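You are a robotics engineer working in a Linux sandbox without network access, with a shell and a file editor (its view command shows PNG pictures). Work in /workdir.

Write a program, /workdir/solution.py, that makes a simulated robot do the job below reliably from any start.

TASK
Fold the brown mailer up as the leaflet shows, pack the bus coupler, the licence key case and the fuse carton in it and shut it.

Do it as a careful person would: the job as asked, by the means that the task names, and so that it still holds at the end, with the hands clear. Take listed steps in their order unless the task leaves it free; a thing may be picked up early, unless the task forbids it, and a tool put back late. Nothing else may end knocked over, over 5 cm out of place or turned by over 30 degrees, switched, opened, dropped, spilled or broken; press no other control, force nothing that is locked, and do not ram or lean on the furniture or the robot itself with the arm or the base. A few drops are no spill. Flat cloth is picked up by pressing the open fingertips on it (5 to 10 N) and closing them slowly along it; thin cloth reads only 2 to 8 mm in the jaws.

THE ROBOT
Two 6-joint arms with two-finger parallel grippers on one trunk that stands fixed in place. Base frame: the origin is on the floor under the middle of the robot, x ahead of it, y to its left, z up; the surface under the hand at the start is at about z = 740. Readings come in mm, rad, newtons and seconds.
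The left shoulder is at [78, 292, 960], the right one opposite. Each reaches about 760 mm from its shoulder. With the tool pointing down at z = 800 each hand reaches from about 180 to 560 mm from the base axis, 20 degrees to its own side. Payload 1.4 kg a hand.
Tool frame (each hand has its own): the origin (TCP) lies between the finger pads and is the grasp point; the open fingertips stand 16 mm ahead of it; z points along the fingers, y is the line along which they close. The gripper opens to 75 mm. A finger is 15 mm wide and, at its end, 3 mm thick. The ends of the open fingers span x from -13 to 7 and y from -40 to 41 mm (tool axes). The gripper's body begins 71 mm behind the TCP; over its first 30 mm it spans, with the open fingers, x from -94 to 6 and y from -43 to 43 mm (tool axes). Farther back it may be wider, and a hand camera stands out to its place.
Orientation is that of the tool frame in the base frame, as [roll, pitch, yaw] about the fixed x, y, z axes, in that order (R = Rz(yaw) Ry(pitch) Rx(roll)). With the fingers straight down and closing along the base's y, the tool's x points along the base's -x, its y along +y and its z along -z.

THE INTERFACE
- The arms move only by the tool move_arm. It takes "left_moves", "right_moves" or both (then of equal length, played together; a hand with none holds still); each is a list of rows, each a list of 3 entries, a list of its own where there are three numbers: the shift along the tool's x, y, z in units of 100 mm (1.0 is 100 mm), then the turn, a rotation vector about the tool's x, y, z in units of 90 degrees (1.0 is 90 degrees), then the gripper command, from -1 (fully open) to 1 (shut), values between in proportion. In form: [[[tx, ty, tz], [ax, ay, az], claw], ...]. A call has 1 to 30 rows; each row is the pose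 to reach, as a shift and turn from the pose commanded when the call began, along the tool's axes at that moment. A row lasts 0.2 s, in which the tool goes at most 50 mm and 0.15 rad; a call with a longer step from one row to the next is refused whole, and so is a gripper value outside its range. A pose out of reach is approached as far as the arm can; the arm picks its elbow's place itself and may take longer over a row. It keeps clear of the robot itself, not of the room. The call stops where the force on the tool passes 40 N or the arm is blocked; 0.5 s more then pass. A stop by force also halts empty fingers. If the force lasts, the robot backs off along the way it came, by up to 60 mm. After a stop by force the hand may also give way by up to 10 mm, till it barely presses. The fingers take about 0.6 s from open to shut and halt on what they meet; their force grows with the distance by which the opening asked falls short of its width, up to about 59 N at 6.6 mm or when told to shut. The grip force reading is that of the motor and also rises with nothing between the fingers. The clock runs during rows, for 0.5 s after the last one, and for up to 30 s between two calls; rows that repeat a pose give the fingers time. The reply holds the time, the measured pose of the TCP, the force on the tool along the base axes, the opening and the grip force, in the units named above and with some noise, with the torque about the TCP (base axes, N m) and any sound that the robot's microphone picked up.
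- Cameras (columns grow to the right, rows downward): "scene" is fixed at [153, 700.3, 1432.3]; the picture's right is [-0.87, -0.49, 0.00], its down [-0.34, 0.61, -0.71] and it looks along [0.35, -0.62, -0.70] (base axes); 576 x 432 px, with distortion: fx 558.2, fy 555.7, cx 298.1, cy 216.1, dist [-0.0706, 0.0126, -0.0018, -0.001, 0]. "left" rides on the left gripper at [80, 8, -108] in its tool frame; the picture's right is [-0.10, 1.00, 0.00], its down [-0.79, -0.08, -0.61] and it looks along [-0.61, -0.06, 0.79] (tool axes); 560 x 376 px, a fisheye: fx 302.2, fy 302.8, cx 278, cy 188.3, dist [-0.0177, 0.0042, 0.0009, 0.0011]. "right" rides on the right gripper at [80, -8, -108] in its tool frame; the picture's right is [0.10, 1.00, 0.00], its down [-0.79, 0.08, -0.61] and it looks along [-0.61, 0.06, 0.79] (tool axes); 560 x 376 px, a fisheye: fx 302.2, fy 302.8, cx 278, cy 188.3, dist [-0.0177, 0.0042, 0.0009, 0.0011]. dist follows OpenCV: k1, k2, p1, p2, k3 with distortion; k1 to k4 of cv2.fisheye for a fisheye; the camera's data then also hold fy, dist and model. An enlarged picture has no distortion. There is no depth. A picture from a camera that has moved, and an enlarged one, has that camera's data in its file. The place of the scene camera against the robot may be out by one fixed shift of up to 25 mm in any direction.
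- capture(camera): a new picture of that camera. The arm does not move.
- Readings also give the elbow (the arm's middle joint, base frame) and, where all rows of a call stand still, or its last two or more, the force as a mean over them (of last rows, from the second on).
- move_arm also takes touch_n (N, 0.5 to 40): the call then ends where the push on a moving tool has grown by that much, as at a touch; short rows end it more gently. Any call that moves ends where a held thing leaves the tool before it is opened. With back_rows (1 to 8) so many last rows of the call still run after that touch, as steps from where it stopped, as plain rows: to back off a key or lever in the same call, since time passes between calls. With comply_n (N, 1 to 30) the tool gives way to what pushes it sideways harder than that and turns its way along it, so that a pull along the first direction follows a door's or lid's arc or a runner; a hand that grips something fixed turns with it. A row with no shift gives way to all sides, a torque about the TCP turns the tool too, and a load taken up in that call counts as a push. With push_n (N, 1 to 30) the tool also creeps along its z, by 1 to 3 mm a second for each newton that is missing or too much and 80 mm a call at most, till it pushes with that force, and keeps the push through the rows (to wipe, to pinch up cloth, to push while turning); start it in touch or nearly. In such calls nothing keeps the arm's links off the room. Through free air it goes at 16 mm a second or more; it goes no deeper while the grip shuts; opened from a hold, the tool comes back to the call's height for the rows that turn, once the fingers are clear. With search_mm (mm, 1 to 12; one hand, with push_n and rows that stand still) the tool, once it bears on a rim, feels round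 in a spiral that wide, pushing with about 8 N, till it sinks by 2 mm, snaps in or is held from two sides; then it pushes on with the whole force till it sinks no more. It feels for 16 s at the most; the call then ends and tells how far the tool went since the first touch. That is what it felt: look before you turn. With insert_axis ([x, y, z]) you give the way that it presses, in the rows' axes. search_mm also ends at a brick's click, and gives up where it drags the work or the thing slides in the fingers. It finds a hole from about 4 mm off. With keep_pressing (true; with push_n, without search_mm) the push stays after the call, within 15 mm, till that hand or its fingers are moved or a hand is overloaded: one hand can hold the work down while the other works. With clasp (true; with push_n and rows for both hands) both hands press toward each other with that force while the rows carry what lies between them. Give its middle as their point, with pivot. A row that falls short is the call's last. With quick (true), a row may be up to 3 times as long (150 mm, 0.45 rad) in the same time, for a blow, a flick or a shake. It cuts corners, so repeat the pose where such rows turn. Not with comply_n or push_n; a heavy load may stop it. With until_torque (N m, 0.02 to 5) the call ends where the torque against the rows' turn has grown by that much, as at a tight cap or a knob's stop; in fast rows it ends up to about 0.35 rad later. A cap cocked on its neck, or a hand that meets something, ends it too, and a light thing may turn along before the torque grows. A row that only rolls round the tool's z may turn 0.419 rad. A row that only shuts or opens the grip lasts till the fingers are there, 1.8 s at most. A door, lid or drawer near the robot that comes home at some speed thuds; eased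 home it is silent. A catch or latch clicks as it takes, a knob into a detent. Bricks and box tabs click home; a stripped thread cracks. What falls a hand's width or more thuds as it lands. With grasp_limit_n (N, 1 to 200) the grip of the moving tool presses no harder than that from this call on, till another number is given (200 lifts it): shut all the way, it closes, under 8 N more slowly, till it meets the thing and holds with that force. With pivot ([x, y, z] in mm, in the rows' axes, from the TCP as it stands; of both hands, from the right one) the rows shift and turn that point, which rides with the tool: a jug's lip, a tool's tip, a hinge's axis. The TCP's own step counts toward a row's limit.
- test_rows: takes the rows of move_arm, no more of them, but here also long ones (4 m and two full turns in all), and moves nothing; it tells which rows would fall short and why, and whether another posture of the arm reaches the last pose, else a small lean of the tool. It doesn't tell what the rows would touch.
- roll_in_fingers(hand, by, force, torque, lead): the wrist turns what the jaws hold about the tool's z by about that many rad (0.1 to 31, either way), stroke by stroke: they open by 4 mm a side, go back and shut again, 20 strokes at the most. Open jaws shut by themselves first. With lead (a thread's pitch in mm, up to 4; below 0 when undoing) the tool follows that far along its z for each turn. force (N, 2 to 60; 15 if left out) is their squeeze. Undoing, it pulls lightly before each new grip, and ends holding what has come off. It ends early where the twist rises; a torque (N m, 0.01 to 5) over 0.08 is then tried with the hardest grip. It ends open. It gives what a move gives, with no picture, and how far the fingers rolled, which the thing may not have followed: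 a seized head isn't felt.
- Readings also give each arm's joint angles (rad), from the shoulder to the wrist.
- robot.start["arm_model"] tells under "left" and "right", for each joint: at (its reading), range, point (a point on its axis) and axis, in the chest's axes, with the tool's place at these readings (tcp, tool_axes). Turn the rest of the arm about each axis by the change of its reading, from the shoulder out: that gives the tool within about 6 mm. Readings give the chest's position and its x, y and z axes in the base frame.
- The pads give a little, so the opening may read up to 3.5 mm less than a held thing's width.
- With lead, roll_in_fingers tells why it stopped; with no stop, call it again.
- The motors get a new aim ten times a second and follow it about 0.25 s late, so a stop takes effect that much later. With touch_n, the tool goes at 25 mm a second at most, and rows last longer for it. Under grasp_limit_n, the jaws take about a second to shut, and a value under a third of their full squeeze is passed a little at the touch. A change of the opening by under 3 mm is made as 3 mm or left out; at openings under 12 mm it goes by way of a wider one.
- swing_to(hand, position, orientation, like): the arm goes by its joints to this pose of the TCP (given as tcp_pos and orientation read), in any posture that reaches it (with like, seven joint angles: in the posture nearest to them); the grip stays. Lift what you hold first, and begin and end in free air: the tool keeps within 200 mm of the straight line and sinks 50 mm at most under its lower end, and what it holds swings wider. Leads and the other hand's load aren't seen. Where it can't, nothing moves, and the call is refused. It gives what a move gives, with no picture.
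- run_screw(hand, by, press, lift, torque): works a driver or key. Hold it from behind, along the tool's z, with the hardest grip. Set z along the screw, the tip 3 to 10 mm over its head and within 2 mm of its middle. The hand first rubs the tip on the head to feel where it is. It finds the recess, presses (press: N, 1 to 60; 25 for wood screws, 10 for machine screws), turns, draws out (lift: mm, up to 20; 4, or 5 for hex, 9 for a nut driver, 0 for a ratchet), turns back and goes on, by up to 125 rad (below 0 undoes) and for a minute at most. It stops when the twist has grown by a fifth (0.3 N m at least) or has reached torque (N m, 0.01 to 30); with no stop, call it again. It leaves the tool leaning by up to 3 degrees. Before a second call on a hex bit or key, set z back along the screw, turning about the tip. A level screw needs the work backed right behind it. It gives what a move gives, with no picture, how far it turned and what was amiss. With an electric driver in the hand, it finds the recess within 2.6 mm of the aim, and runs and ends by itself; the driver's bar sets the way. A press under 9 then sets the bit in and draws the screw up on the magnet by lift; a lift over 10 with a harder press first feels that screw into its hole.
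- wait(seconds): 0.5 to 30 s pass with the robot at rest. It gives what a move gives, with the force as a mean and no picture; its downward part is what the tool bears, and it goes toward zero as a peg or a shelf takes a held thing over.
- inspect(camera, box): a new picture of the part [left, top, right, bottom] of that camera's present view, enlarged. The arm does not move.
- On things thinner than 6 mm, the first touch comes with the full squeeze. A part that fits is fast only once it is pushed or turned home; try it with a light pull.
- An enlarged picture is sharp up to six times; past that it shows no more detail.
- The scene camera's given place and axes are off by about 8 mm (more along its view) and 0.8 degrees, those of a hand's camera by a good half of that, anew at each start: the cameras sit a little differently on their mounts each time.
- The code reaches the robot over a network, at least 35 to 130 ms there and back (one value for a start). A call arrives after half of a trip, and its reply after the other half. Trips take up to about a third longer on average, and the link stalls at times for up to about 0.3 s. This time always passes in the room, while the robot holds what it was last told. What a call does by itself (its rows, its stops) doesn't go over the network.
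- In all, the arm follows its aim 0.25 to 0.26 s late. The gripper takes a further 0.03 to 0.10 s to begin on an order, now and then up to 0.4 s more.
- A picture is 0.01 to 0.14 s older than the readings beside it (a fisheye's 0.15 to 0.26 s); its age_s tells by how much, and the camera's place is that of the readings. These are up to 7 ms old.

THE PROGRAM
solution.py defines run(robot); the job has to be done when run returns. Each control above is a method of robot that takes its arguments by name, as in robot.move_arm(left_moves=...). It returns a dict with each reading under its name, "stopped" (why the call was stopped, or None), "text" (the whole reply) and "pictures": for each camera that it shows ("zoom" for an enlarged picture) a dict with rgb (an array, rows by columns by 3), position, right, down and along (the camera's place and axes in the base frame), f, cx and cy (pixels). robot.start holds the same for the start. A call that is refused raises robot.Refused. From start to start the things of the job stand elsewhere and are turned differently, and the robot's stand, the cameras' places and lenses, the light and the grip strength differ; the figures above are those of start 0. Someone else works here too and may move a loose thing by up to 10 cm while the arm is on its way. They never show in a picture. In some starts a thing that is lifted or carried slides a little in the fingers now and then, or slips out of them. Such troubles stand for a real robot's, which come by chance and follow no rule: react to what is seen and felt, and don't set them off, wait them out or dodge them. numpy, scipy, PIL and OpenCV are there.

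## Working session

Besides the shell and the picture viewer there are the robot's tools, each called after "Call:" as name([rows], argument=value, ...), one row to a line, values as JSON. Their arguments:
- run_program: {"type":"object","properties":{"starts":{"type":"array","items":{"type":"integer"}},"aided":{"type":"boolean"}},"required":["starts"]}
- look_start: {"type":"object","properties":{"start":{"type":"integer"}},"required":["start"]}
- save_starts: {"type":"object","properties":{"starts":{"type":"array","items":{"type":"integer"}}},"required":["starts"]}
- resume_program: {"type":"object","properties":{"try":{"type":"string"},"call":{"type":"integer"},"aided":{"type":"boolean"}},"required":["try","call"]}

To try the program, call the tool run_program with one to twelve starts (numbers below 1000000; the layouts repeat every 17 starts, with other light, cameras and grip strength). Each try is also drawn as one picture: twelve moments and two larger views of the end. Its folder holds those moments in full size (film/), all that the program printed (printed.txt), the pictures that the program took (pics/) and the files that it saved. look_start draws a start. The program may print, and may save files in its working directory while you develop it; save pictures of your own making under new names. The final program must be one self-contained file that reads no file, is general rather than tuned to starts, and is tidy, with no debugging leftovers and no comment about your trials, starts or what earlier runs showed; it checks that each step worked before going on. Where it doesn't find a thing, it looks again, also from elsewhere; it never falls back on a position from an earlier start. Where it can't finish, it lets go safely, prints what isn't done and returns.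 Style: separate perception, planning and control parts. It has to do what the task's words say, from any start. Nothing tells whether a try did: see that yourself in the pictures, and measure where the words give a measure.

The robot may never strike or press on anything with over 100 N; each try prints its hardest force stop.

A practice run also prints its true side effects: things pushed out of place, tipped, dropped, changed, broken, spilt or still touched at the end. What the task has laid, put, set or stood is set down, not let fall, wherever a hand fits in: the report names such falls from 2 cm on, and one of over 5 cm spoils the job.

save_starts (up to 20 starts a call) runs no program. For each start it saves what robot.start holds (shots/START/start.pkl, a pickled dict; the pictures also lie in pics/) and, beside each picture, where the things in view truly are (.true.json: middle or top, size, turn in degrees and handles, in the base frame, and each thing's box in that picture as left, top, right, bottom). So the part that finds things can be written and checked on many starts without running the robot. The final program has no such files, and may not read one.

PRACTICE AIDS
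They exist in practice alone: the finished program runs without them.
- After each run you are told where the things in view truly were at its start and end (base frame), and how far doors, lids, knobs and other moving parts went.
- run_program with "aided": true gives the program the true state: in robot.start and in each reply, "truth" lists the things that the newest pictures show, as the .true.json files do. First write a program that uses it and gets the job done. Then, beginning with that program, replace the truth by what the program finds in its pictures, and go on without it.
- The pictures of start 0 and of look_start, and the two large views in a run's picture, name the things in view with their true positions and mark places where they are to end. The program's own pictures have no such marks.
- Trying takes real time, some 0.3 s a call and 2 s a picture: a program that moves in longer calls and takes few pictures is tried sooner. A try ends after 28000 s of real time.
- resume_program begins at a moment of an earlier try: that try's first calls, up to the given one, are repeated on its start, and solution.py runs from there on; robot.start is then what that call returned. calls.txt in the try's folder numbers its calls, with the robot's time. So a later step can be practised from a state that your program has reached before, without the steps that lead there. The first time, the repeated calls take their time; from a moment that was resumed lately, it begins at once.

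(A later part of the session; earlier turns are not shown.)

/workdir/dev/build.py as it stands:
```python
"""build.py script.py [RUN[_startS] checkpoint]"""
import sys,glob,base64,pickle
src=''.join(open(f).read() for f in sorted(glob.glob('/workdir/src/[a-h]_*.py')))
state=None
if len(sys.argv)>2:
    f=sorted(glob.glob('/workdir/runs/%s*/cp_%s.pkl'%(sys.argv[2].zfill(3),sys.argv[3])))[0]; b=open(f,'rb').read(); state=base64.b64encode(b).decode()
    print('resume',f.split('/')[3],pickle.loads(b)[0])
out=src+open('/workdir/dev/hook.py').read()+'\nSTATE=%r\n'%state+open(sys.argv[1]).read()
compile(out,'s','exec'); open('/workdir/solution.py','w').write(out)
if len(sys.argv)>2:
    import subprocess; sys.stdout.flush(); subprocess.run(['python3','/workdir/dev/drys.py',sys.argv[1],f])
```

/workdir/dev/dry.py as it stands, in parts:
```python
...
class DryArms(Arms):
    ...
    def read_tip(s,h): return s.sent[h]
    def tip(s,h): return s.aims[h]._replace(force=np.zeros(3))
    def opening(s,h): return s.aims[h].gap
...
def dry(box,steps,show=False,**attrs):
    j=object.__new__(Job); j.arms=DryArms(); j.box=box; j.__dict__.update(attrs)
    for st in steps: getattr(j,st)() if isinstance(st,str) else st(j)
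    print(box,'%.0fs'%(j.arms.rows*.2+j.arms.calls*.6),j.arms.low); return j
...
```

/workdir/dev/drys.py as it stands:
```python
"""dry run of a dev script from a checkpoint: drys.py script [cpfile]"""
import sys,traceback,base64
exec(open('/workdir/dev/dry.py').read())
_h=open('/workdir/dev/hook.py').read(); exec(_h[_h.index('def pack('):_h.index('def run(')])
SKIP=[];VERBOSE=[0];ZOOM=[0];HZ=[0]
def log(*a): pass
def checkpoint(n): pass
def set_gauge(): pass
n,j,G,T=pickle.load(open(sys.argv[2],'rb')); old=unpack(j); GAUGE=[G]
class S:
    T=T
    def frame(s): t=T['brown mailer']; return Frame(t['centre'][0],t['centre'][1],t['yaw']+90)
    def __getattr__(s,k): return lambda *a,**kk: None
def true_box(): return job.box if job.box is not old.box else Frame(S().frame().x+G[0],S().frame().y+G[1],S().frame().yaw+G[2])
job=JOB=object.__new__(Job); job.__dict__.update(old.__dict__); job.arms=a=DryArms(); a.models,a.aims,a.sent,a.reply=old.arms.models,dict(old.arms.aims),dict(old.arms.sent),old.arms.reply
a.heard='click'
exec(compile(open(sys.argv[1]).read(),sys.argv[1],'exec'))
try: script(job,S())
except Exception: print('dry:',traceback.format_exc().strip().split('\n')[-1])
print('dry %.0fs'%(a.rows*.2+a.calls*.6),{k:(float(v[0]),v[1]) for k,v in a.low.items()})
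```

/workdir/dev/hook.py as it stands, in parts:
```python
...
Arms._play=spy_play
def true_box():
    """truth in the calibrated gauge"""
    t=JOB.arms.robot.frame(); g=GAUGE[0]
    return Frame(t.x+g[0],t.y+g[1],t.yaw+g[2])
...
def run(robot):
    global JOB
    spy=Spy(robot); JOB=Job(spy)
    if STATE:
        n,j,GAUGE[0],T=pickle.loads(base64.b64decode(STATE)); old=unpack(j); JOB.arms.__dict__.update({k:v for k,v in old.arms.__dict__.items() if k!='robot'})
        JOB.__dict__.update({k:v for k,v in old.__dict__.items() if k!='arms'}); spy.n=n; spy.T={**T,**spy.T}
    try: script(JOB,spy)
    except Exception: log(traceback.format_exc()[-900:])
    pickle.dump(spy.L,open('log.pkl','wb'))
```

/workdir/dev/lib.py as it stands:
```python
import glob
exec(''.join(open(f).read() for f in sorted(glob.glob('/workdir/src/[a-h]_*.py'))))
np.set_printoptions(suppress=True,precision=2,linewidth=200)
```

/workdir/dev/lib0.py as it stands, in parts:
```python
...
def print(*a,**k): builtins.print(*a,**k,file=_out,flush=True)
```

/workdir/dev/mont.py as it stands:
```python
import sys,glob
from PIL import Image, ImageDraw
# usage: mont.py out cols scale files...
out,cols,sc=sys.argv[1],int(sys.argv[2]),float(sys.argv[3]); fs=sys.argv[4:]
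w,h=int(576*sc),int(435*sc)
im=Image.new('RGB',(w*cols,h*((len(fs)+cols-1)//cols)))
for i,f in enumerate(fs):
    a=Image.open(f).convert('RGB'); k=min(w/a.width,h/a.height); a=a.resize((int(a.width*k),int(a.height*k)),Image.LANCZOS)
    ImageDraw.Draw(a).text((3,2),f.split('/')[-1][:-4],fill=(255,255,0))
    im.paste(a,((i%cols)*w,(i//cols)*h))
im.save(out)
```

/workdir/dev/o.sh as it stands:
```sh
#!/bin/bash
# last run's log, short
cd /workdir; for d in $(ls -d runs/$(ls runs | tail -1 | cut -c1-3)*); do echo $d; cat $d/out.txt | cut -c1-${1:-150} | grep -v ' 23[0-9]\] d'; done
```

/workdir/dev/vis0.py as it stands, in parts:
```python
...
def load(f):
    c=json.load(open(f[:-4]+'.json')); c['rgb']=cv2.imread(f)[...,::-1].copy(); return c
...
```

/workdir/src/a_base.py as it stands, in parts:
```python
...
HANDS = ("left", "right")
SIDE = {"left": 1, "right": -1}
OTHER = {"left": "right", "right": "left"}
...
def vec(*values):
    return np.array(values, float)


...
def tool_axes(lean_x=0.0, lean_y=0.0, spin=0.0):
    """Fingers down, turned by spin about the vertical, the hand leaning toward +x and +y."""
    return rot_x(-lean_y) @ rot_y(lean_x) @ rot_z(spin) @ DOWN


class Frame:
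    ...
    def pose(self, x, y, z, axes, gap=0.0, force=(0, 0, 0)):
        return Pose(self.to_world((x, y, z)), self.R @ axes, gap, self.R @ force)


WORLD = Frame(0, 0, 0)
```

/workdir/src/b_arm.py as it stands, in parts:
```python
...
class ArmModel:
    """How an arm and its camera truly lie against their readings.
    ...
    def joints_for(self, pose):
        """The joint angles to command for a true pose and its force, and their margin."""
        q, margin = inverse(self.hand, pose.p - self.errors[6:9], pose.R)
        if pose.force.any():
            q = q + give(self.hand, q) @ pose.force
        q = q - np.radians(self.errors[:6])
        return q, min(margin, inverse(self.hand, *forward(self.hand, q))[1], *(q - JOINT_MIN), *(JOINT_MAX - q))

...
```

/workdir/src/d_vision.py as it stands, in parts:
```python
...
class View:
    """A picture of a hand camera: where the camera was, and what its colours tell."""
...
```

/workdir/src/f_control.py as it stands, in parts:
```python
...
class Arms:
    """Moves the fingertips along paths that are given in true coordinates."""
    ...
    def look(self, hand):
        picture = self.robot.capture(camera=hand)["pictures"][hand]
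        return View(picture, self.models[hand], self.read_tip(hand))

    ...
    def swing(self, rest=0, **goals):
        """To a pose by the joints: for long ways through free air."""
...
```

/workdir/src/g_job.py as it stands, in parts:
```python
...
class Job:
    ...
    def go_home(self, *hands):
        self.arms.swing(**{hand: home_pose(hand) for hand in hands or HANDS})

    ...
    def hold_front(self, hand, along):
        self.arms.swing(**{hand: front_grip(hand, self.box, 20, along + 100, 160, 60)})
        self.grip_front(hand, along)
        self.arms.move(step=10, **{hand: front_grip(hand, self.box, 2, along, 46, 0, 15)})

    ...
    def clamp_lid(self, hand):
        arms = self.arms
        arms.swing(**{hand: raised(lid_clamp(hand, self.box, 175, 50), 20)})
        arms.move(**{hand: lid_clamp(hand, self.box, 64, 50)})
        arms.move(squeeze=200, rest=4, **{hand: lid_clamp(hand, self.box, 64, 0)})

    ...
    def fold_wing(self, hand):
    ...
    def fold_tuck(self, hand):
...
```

```bash
cd /workdir; dev/o.sh 175
```

```text
runs/075_start4
351 l [-30 107 179] d[-1  1  0] F[ 0.9 -1.7 -0.1] | B=91 F=88 llw=89 L=68 rlw=89 T=111 | [4 0 1] 1
352 l [-15  51 122] d[1 3 1] F[ 1.  -3.1 -1.3] | F=88 llw=89 L=68 rlw=89 T=111 | [4 0 1] 1
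353 l [-16  53 101] d[ 1  5 -3] F[ 0.3 -2.7 -2.3] | F=88 llw=89 L=68 rlw=89 T=111 | [4 0 1] 1
354 r [-19 -22  86] d[ 3 -1  2] F[-0.1  0.3 -0.5] g75/75 | F=84 llw=89 L=68 rlw=89 T=102 | [3 0 1] 2
355 r [ -42 -110  140] d[ 2  2 -1] F[-1.6 -1.3  2.6] g75/75 | B=91 F=84 llw=89 L=68 rlw=89 T=102 | [3 0 1] 2
356 l [-23  53  76] d[ 1  5 -3] F[ 0.4 -2.7 -3.2] | B=91 F=84 llw=89 L=88 rlw=89 T=91 | [3 0 1] 2
357 l [-25  55  70] d[-1  7 -4] F[ 0.6 -3.6 -4.5] | B=91 F=84 llw=89 L=92 rlw=89 T=88 | [3 0 1] 2
358 l [-25  54  69] d[-2  6 -3] F[ 0.8 -4.  -8.8] | B=91 F=84 llw=89 L=92 rlw=89 T=88 | [3 0 1] 2
360 l [-27  50  72] d[-4  2 -4] F[ 0.7 -0.9  0.6] | B=91 F=84 llw=89 L=92 rlw=89 T=88 | [3 0 1] 2
361 l [-27  51  83] d[-4  3 -5] F[ 0.5 -0.5  0.8] | B=91 F=84 llw=89 L=92 rlw=89 T=88 | [3 0 1] 2
362 l [-27  49 133] d[-3  1 -4] F[ 0.4 -0.2  0.9] | F=84 llw=89 L=92 rlw=89 T=88 | [3 0 1] 2
F=84 llw=89 L=92 rlw=89 T=88
F=84 llw=89 L=92 rlw=89 T=88
```

View /workdir/runs/075_start4/film.png

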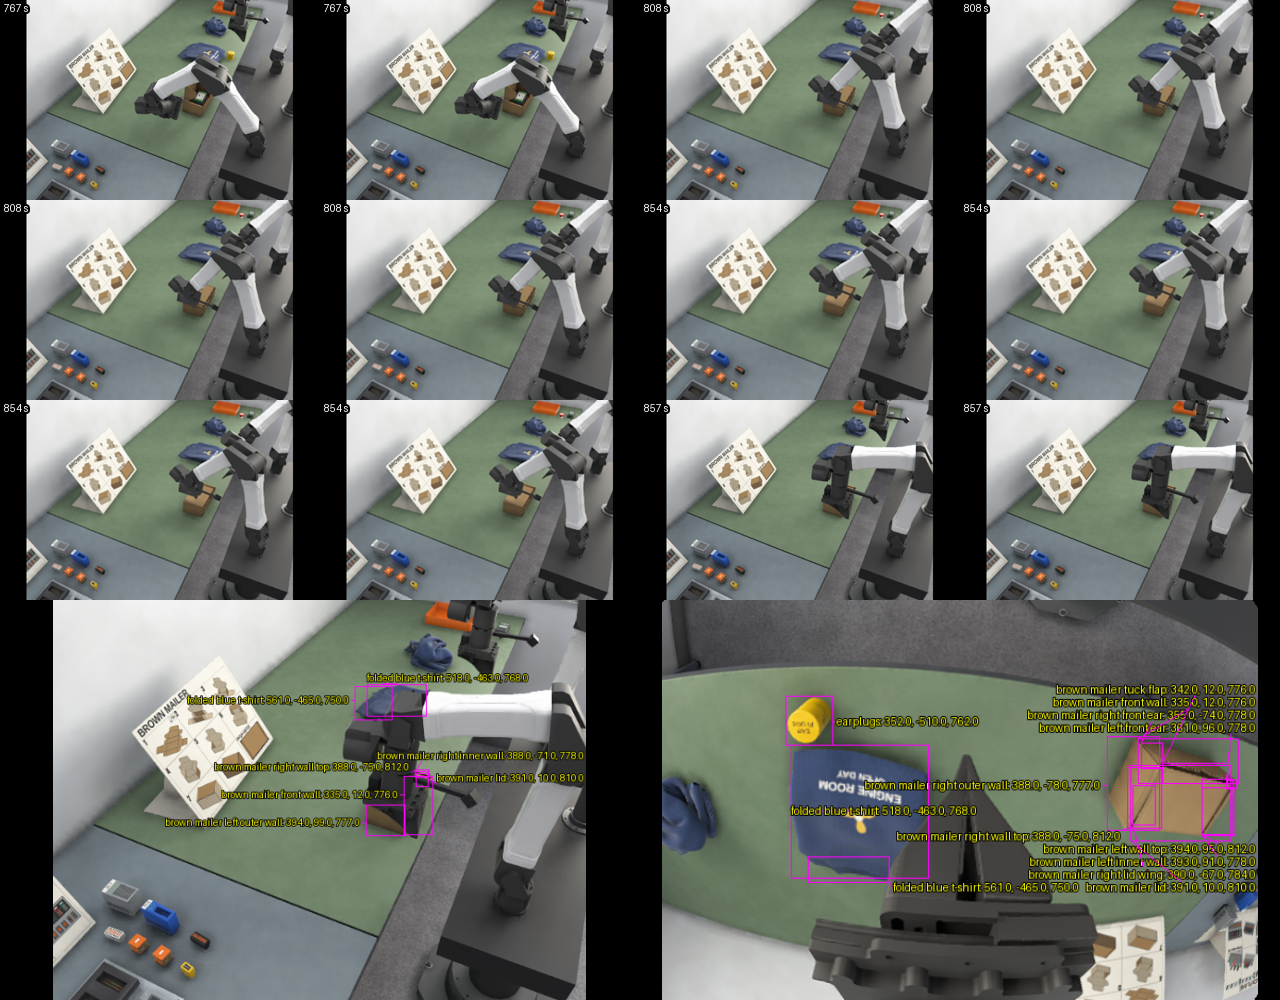

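```bash
cd /workdir
mkdir -p bak; cp -r src bak/src_075
```

```text
(no output)
```

```bash
cd /workdir; python3 - <<'E'
f='dev/hook.py'; s=open(f).read()
s=s.replace('''def true_box():''','''_look=Arms.look
LOOKS=[]; TAG=['']
def spy_look(self,hand):
    r=self.robot; v=_look(self,hand)
    LOOKS.append(dict(tag=TAG[0],n=r.n,hand=hand,pic={**r.reply['pictures'][hand],'rgb':cv2.imencode('.png',r.reply['pictures'][hand]['rgb'])[1]},tip=self.read_tip(hand),errors=self.models[hand].errors,gap=self.opening(hand),
        other=tuple(self.tip(OTHER[hand])),T={k:dict(t) for k,t in r.T.items()},fresh=set(r.fresh),gauge=GAUGE[0],box=JOB.box and (JOB.box.x,JOB.box.y,JOB.box.yaw)))
    return v
Arms.look=spy_look
def true_box():''')
s=s.replace("    pickle.dump(spy.L,open('log.pkl','wb'))","    pickle.dump(spy.L,open('log.pkl','wb')); pickle.dump(LOOKS,open('looks.pkl','wb'))")
open(f,'w').write(s)
E
cat >> dev/lib.py <<'E'
import pickle
def looks(run):
    out=pickle.load(open(glob.glob('/workdir/runs/%s*/looks.pkl'%run)[0],'rb'))
    for l in out: l['pic']['rgb']=cv2.imdecode(l['pic']['rgb'],1)
    return out
def view_of(l): return View(l['pic'],ArmModel(l['hand'],l['errors']),l['tip'])
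E
sed -i "s/^SKIP=\[\];/TAG=[''];SKIP=[];/" dev/drys.py
cat > dev/t2.py <<'E'
exec(open('/workdir/dev/dry.py').read())
for x,y,z,lx,ly in ((300,220,290,-15,0),(330,400,260,-15,0),(360,400,240,-15,-8),(380,250,240,-15,0),(380,80,220,-15,0),(430,300,230,-25,0)):
    p=WORLD.pose(x,y,z,tool_axes(lx,ly,-90)); print(x,y,z,lx,ArmModel('left').joints_for(p)[1],p.p+p.R@vec(80,0,-124))
E
python3 dev/t2.py
cat > dev/s2.py <<'E'
def script(job,spy):
    a=job.arms; job.go_home()
    for x,y,z,lx,ly in ((330,400,260,-15,0),(330,260,260,-15,0),(330,130,260,-15,10)):
        a.swing(rest=2,**{h:WORLD.pose(x,SIDE[h]*y,z,tool_axes(lx,SIDE[h]*ly,-SIDE[h]*90),75.) for h in HANDS})
        for h in HANDS: a.look(h)
E
cd dev; python3 build.py s2.py
```

```text
300 220 290 -15 0.18899315328620747 [ 267.91  300.   1149.77]
330 400 260 -15 0.2500475920575307 [ 297.91  480.   1119.77]
360 400 240 -15 0.33000295541278835 [ 327.91  462.55 1109.74]
380 250 240 -15 0.4383094676281516 [ 347.91  330.   1099.77]
380 80 220 -15 0.38833677784128007 [ 347.91  160.   1079.77]
430 300 230 -25 0.6234931219874151 [ 377.6   380.   1082.38]
```

Call:
run_program(starts=[0,12], aided=true)

```text
start 0: the program ran to its end; ended at 10 s after 10 calls; force stops 0; side effects: none; picture: runs/076_start0/film.png
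truly, at the start (base frame, mm): brown mailer middle [322.0, 86.0, 741.0], turned -57.0 degrees; bus coupler middle [506.0, -125.0, 748.0], turned 82.0 degrees; brown mailer inside top [325.0, 89.0, 743.0], turned -57.0 degrees; licence key case middle [243.0, -199.0, 748.0], turned 92.0 degrees; fuse carton middle [509.0, 365.0, 748.0], turned 171.0 degrees; brown mailer right front ear middle [308.0, -50.0, 741.0], turned to -0.0 degrees (shut 90.0, open 0.0); brown mailer right outer wall middle [389.0, -18.0, 741.0], turned to -0.0 degrees (shut 90.0, open 0.0); brown mailer right wall top middle [410.0, -51.0, 741.0], turned to -0.0 degrees (shut 90.0, open 0.0); brown mailer right inner wall middle [430.0, -82.0, 741.0], turned to -0.0 degrees (shut 90.0, open 0.0); brown mailer front wall middle [249.0, 40.0, 741.0], turned to 0.0 degrees (shut 90.0, open 0.0); brown mailer left outer wall middle [255.0, 191.0, 741.0], turned to -0.0 degrees (shut 90.0, open 0.0); brown mailer right back ear middle [452.0, 42.0, 741.0], turned to 0.0 degrees (shut 90.0, open 0.0); brown mailer left wall top middle [234.0, 223.0, 741.0], turned to -0.0 degrees (shut 90.0, open 0.0); brown mailer left back ear middle [336.0, 223.0, 741.0], turned to 0.0 degrees (shut 90.0, open 0.0); brown mailer left inner wall middle [214.0, 255.0, 741.0], turned to -0.0 degrees (shut 90.0, open 0.0); brown mailer left front ear middle [192.0, 131.0, 741.0], turned to -0.0 degrees (shut 90.0, open 0.0)
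truly, at the end (base frame, mm): brown mailer middle [322.0, 86.0, 741.0], turned -57.0 degrees; bus coupler middle [506.0, -125.0, 748.0], turned 82.0 degrees; brown mailer inside top [325.0, 89.0, 743.0], turned -57.0 degrees; licence key case middle [243.0, -199.0, 748.0], turned 92.0 degrees; fuse carton middle [509.0, 365.0, 748.0], turned 171.0 degrees; brown mailer back wall middle [395.0, 134.0, 741.0], turned to -0.0 degrees (shut 90.0, open 0.0); brown mailer left back ear middle [336.0, 223.0, 741.0], turned to 0.0 degrees (shut 90.0, open 0.0); brown mailer left outer wall middle [255.0, 191.0, 741.0], turned to -0.0 degrees (shut 90.0, open 0.0); brown mailer right front ear middle [308.0, -50.0, 741.0], turned to -0.0 degrees (shut 90.0, open 0.0); brown mailer front wall middle [249.0, 40.0, 741.0], turned to 0.0 degrees (shut 90.0, open 0.0); brown mailer right inner wall middle [430.0, -82.0, 741.0], turned to -0.0 degrees (shut 90.0, open 0.0); brown mailer right wall top middle [410.0, -51.0, 741.0], turned to -0.0 degrees (shut 90.0, open 0.0); brown mailer left wall top middle [234.0, 223.0, 741.0], turned to -0.0 degrees (shut 90.0, open 0.0); brown mailer left front ear middle [192.0, 131.0, 741.0], turned to -0.0 degrees (shut 90.0, open 0.0); brown mailer right outer wall middle [389.0, -18.0, 741.0], turned to -0.0 degrees (shut 90.0, open 0.0); brown mailer lid middle [467.0, 180.0, 741.0], turned to -0.0 degrees (shut 90.0, open 0.0)
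truly, parts that move: brown mailer right front ear turns from 90 (shut) to 0 (open) degrees: -0 at the start, -0 to -0 on the way, -0 at the end; brown mailer right outer wall turns from 90 (shut) to 0 (open) degrees: -0 at the start, -0 to -0 on the way, -0 at the end; brown mailer right wall top turns from 90 (shut) to 0 (open) degrees: -0 at the start, -0 to -0 on the way, -0 at the end; brown mailer right inner wall turns from 90 (shut) to 0 (open) degrees: -0 at the start, -0 to -0 on the way, -0 at the end; brown mailer front wall turns from 90 (shut) to 0 (open) degrees: 0 at the start, 0 to 0 on the way, 0 at the end; brown mailer left outer wall turns from 90 (shut) to 0 (open) degrees: -0 at the start, -0 to -0 on the way, -0 at the end; brown mailer right back ear turns from 90 (shut) to 0 (open) degrees: 0 at the start, 0 to 0 on the way, 0 at the end; brown mailer left wall top turns from 90 (shut) to 0 (open) degrees: -0 at the start, -0 to -0 on the way, -0 at the end

start 12: the program ran to its end; ended at 10 s after 10 calls; force stops 0; side effects: none; picture: runs/076_start12/film.png
truly, at the start (base frame, mm): brown mailer middle [506.0, 98.0, 741.0], turned 62.0 degrees; bus coupler middle [301.0, -159.0, 748.0], turned -120.0 degrees; brown mailer inside top [502.0, 100.0, 743.0], turned 62.0 degrees; licence key case middle [451.0, -189.0, 748.0], turned 101.0 degrees; fuse carton middle [546.0, 451.0, 748.0], turned 115.0 degrees; brown mailer left inner wall middle [413.0, -80.0, 741.0], turned to -0.0 degrees (shut 90.0, open 0.0); brown mailer left wall top middle [430.0, -46.0, 741.0], turned to -0.0 degrees (shut 90.0, open 0.0); brown mailer tuck flap middle [280.0, 216.0, 741.0], turned to -0.0 degrees (shut 90.0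, open 0.0); brown mailer lid middle [353.0, 178.0, 741.0], turned to -0.0 degrees (shut 90.0, open 0.0); brown mailer left back ear middle [380.0, 42.0, 741.0], turned to 0.0 degrees (shut 90.0, open 0.0); brown mailer left outer wall middle [448.0, -12.0, 741.0], turned to -0.0 degrees (shut 90.0, open 0.0); brown mailer right lid wing middle [401.0, 269.0, 741.0], turned to 0.0 degrees (shut 90.0, open 0.0); brown mailer left lid wing middle [306.0, 86.0, 741.0], turned to 0.0 degrees (shut 90.0, open 0.0); brown mailer back wall middle [428.0, 138.0, 741.0], turned to -0.0 degrees (shut 90.0, open 0.0); brown mailer right back ear middle [479.0, 233.0, 741.0], turned to 0.0 degrees (shut 90.0, open 0.0); brown mailer left front ear middle [532.0, -37.0, 741.0], turned to -0.0 degrees (shut 90.0, open 0.0)
truly, at the end (base frame, mm): brown mailer middle [506.0, 98.0, 741.0], turned 62.0 degrees; bus coupler middle [301.0, -159.0, 748.0], turned -120.0 degrees; brown mailer inside top [502.0, 100.0, 743.0], turned 62.0 degrees; licence key case middle [451.0, -189.0, 748.0], turned 101.0 degrees; fuse carton middle [546.0, 451.0, 748.0], turned 115.0 degrees; brown mailer left lid wing middle [306.0, 86.0, 741.0], turned to 0.0 degrees (shut 90.0, open 0.0); brown mailer lid middle [353.0, 178.0, 741.0], turned to -0.0 degrees (shut 90.0, open 0.0); brown mailer left back ear middle [380.0, 42.0, 741.0], turned to 0.0 degrees (shut 90.0, open 0.0); brown mailer tuck flap middle [280.0, 216.0, 741.0], turned to -0.0 degrees (shut 90.0, open 0.0); brown mailer back wall middle [428.0, 138.0, 741.0], turned to -0.0 degrees (shut 90.0, open 0.0); brown mailer left inner wall middle [413.0, -80.0, 741.0], turned to -0.0 degrees (shut 90.0, open 0.0); brown mailer left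 wall top middle [430.0, -46.0, 741.0], turned to -0.0 degrees (shut 90.0, open 0.0); brown mailer right lid wing middle [401.0, 269.0, 741.0], turned to 0.0 degrees (shut 90.0, open 0.0); brown mailer left outer wall middle [448.0, -12.0, 741.0], turned to -0.0 degrees (shut 90.0, open 0.0); brown mailer right back ear middle [479.0, 233.0, 741.0], turned to 0.0 degrees (shut 90.0, open 0.0); brown mailer left front ear middle [532.0, -37.0, 741.0], turned to -0.0 degrees (shut 90.0, open 0.0)
truly, parts that move: brown mailer left inner wall turns from 90 (shut) to 0 (open) degrees: -0 at the start, -0 to -0 on the way, -0 at the end; brown mailer left wall top turns from 90 (shut) to 0 (open) degrees: -0 at the start, -0 to -0 on the way, -0 at the end; brown mailer tuck flap turns from 90 (shut) to 0 (open) degrees: -0 at the start, -0 to -0 on the way, -0 at the end; brown mailer lid turns from 90 (shut) to 0 (open) degrees: -0 at the start, -0 to -0 on the way, -0 at the end; brown mailer left back ear turns from 90 (shut) to 0 (open) degrees: 0 at the start, 0 to 0 on the way, 0 at the end; brown mailer left outer wall turns from 90 (shut) to 0 (open) degrees: -0 at the start, -0 to -0 on the way, -0 at the end; brown mailer right lid wing turns from 90 (shut) to 0 (open) degrees: 0 at the start, 0 to 0 on the way, 0 at the end; brown mailer left lid wing turns from 90 (shut) to 0 (open) degrees: 0 at the start, 0 to 0 on the way, 0 at the end
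```

```bash
cd /workdir; dev/o.sh; python3 dev/mont.py tmp/m.png 3 0.9 $(ls runs/076_start12/pics/*left.png runs/077_start12/pics/*left.png 2>/dev/null | tail -3)  $(ls runs/076_start12/pics/*right.png runs/077_start12/pics/*right.png 2>/dev/null | tail -3)
```

```text
runs/076_start0
runs/076_start12
```

View /workdir/tmp/m.png

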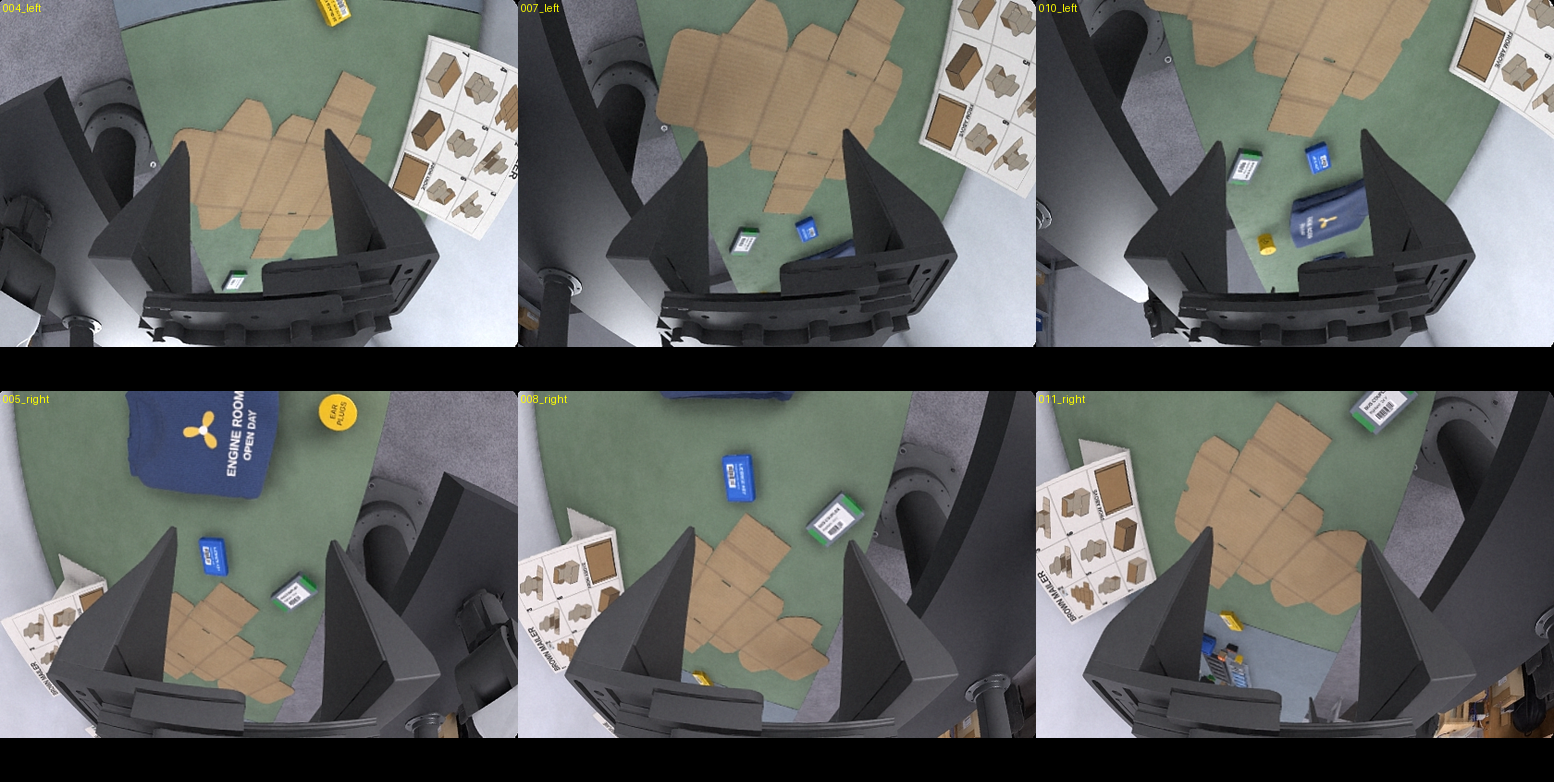

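```bash
cd /workdir; ls -la . src dev | head -120; wc -l src/*.py
```

```text
.:
total 108
drwxr-xr-x 10 agent agent  4096 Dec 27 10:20 .
drwxr-xr-x 22 root  root   4096 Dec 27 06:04 ..
drwxr-xr-x  3 agent agent  4096 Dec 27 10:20 bak
drwxr-xr-x  2 agent agent  4096 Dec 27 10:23 dev
drwxr-xr-x  2 agent agent  4096 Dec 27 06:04 pics
drwxr-xr-x 80 agent agent  4096 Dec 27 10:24 runs
drwxr-xr-x 19 agent agent  4096 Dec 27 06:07 shots
-rw-r--r--  1 agent agent 61024 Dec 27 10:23 solution.py
drwxr-xr-x  2 agent agent  4096 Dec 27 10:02 src
drwxr-xr-x  3 agent agent  4096 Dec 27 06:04 start0
drwxr-xr-x  2 agent agent  4096 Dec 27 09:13 tmp

dev:
total 200
drwxr-xr-x  2 agent agent 4096 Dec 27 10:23 .
drwxr-xr-x 10 agent agent 4096 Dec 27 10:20 ..
-rw-r--r--  1 agent agent  570 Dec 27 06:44 blank.py
-rw-r--r--  1 agent agent 1097 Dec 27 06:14 box0.py
-rw-r--r--  1 agent agent  688 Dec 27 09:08 build.py
-rw-r--r--  1 agent agent 1061 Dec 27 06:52 cal1.py
-rw-r--r--  1 agent agent 1715 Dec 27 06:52 cal2.py
-rw-r--r--  1 agent agent 1635 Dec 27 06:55 cal3.py
-rw-r--r--  1 agent agent 3020 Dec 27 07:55 clear.py
-rw-r--r--  1 agent agent  762 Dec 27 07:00 col1.py
-rw-r--r--  1 agent agent 2270 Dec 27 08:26 dry.py
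-rw-r--r--  1 agent agent 1161 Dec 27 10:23 drys.py
-rw-r--r--  1 agent agent  924 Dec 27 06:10 e1.py
-rw-r--r--  1 agent agent 1371 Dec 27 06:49 e10.py
-rw-r--r--  1 agent agent  951 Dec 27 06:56 e11.py
-rw-r--r--  1 agent agent  755 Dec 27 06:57 e12.py
-rw-r--r--  1 agent agent 1116 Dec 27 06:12 e2.py
-rw-r--r--  1 agent agent  844 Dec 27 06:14 e3.py
-rw-r--r--  1 agent agent 1960 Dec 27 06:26 e4.py
-rw-r--r--  1 agent agent 1086 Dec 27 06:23 e5.py
-rw-r--r--  1 agent agent  809 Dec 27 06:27 e6.py
-rw-r--r--  1 agent agent 1579 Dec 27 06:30 e7.py
-rw-r--r--  1 agent agent  847 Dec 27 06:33 e8.py
-rw-r--r--  1 agent agent  463 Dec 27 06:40 e9.py
-rw-r--r--  1 agent agent 5773 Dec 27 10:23 hook.py
-rw-r--r--  1 agent agent 1548 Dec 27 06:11 kin.py
-rw-r--r--  1 agent agent  510 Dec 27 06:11 kin_test.py
-rw-r--r--  1 agent agent  745 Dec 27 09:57 lay.py
-rw-r--r--  1 agent agent  427 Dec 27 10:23 lib.py
-rw-r--r--  1 agent agent 3948 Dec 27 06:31 lib0.py
-rw-r--r--  1 agent agent 1955 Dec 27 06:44 maps.py
-rwxr-xr-x  1 agent agent   55 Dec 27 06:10 mk.sh
-rw-r--r--  1 agent agent  528 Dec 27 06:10 mont.py
-rwxr-xr-x  1 agent agent  185 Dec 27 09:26 o.sh
-rw-r--r--  1 agent agent  906 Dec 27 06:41 ortho.py
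-rw-r--r--  1 agent agent  600 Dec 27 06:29 res.py
-rw-r--r--  1 agent agent  673 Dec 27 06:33 resume.py
-rw-r--r--  1 agent agent  469 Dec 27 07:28 s1.py
-rw-r--r--  1 agent agent  284 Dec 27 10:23 s2.py
-rw-r--r--  1 agent agent  805 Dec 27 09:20 s3.py
-rw-r--r--  1 agent agent 1154 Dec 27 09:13 sag.py
-rw-r--r--  1 agent agent  469 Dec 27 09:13 sag2.py
-rw-r--r--  1 agent agent 1136 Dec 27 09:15 t1.py
-rw-r--r--  1 agent agent  302 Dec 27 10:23 t2.py
-rw-r--r--  1 agent agent 1467 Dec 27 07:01 t_cal.py
-rw-r--r--  1 agent agent  897 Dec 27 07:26 t_k.py
-rw-r--r--  1 agent agent  501 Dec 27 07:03 t_reach.py
-rw-r--r--  1 agent agent 4257 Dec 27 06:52 vis0.py

src:
total 76
drwxr-xr-x  2 agent agent  4096 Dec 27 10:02 .
drwxr-xr-x 10 agent agent  4096 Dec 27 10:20 ..
-rw-r--r--  1 agent agent  2727 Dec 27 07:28 a_base.py
-rw-r--r--  1 agent agent  3852 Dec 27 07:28 b_arm.py
-rw-r--r--  1 agent agent  4877 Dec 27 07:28 c_mailer.py
-rw-r--r--  1 agent agent  8822 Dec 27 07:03 d_vision.py
-rw-r--r--  1 agent agent 10313 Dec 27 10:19 e_plan.py
-rw-r--r--  1 agent agent  6326 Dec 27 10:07 f_control.py
-rw-r--r--  1 agent agent 18038 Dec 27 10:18 g_job.py
  102 src/a_base.py
   95 src/b_arm.py
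  114 src/c_mailer.py
  181 src/d_vision.py
  219 src/e_plan.py
  129 src/f_control.py
  344 src/g_job.py
 1184 total
```

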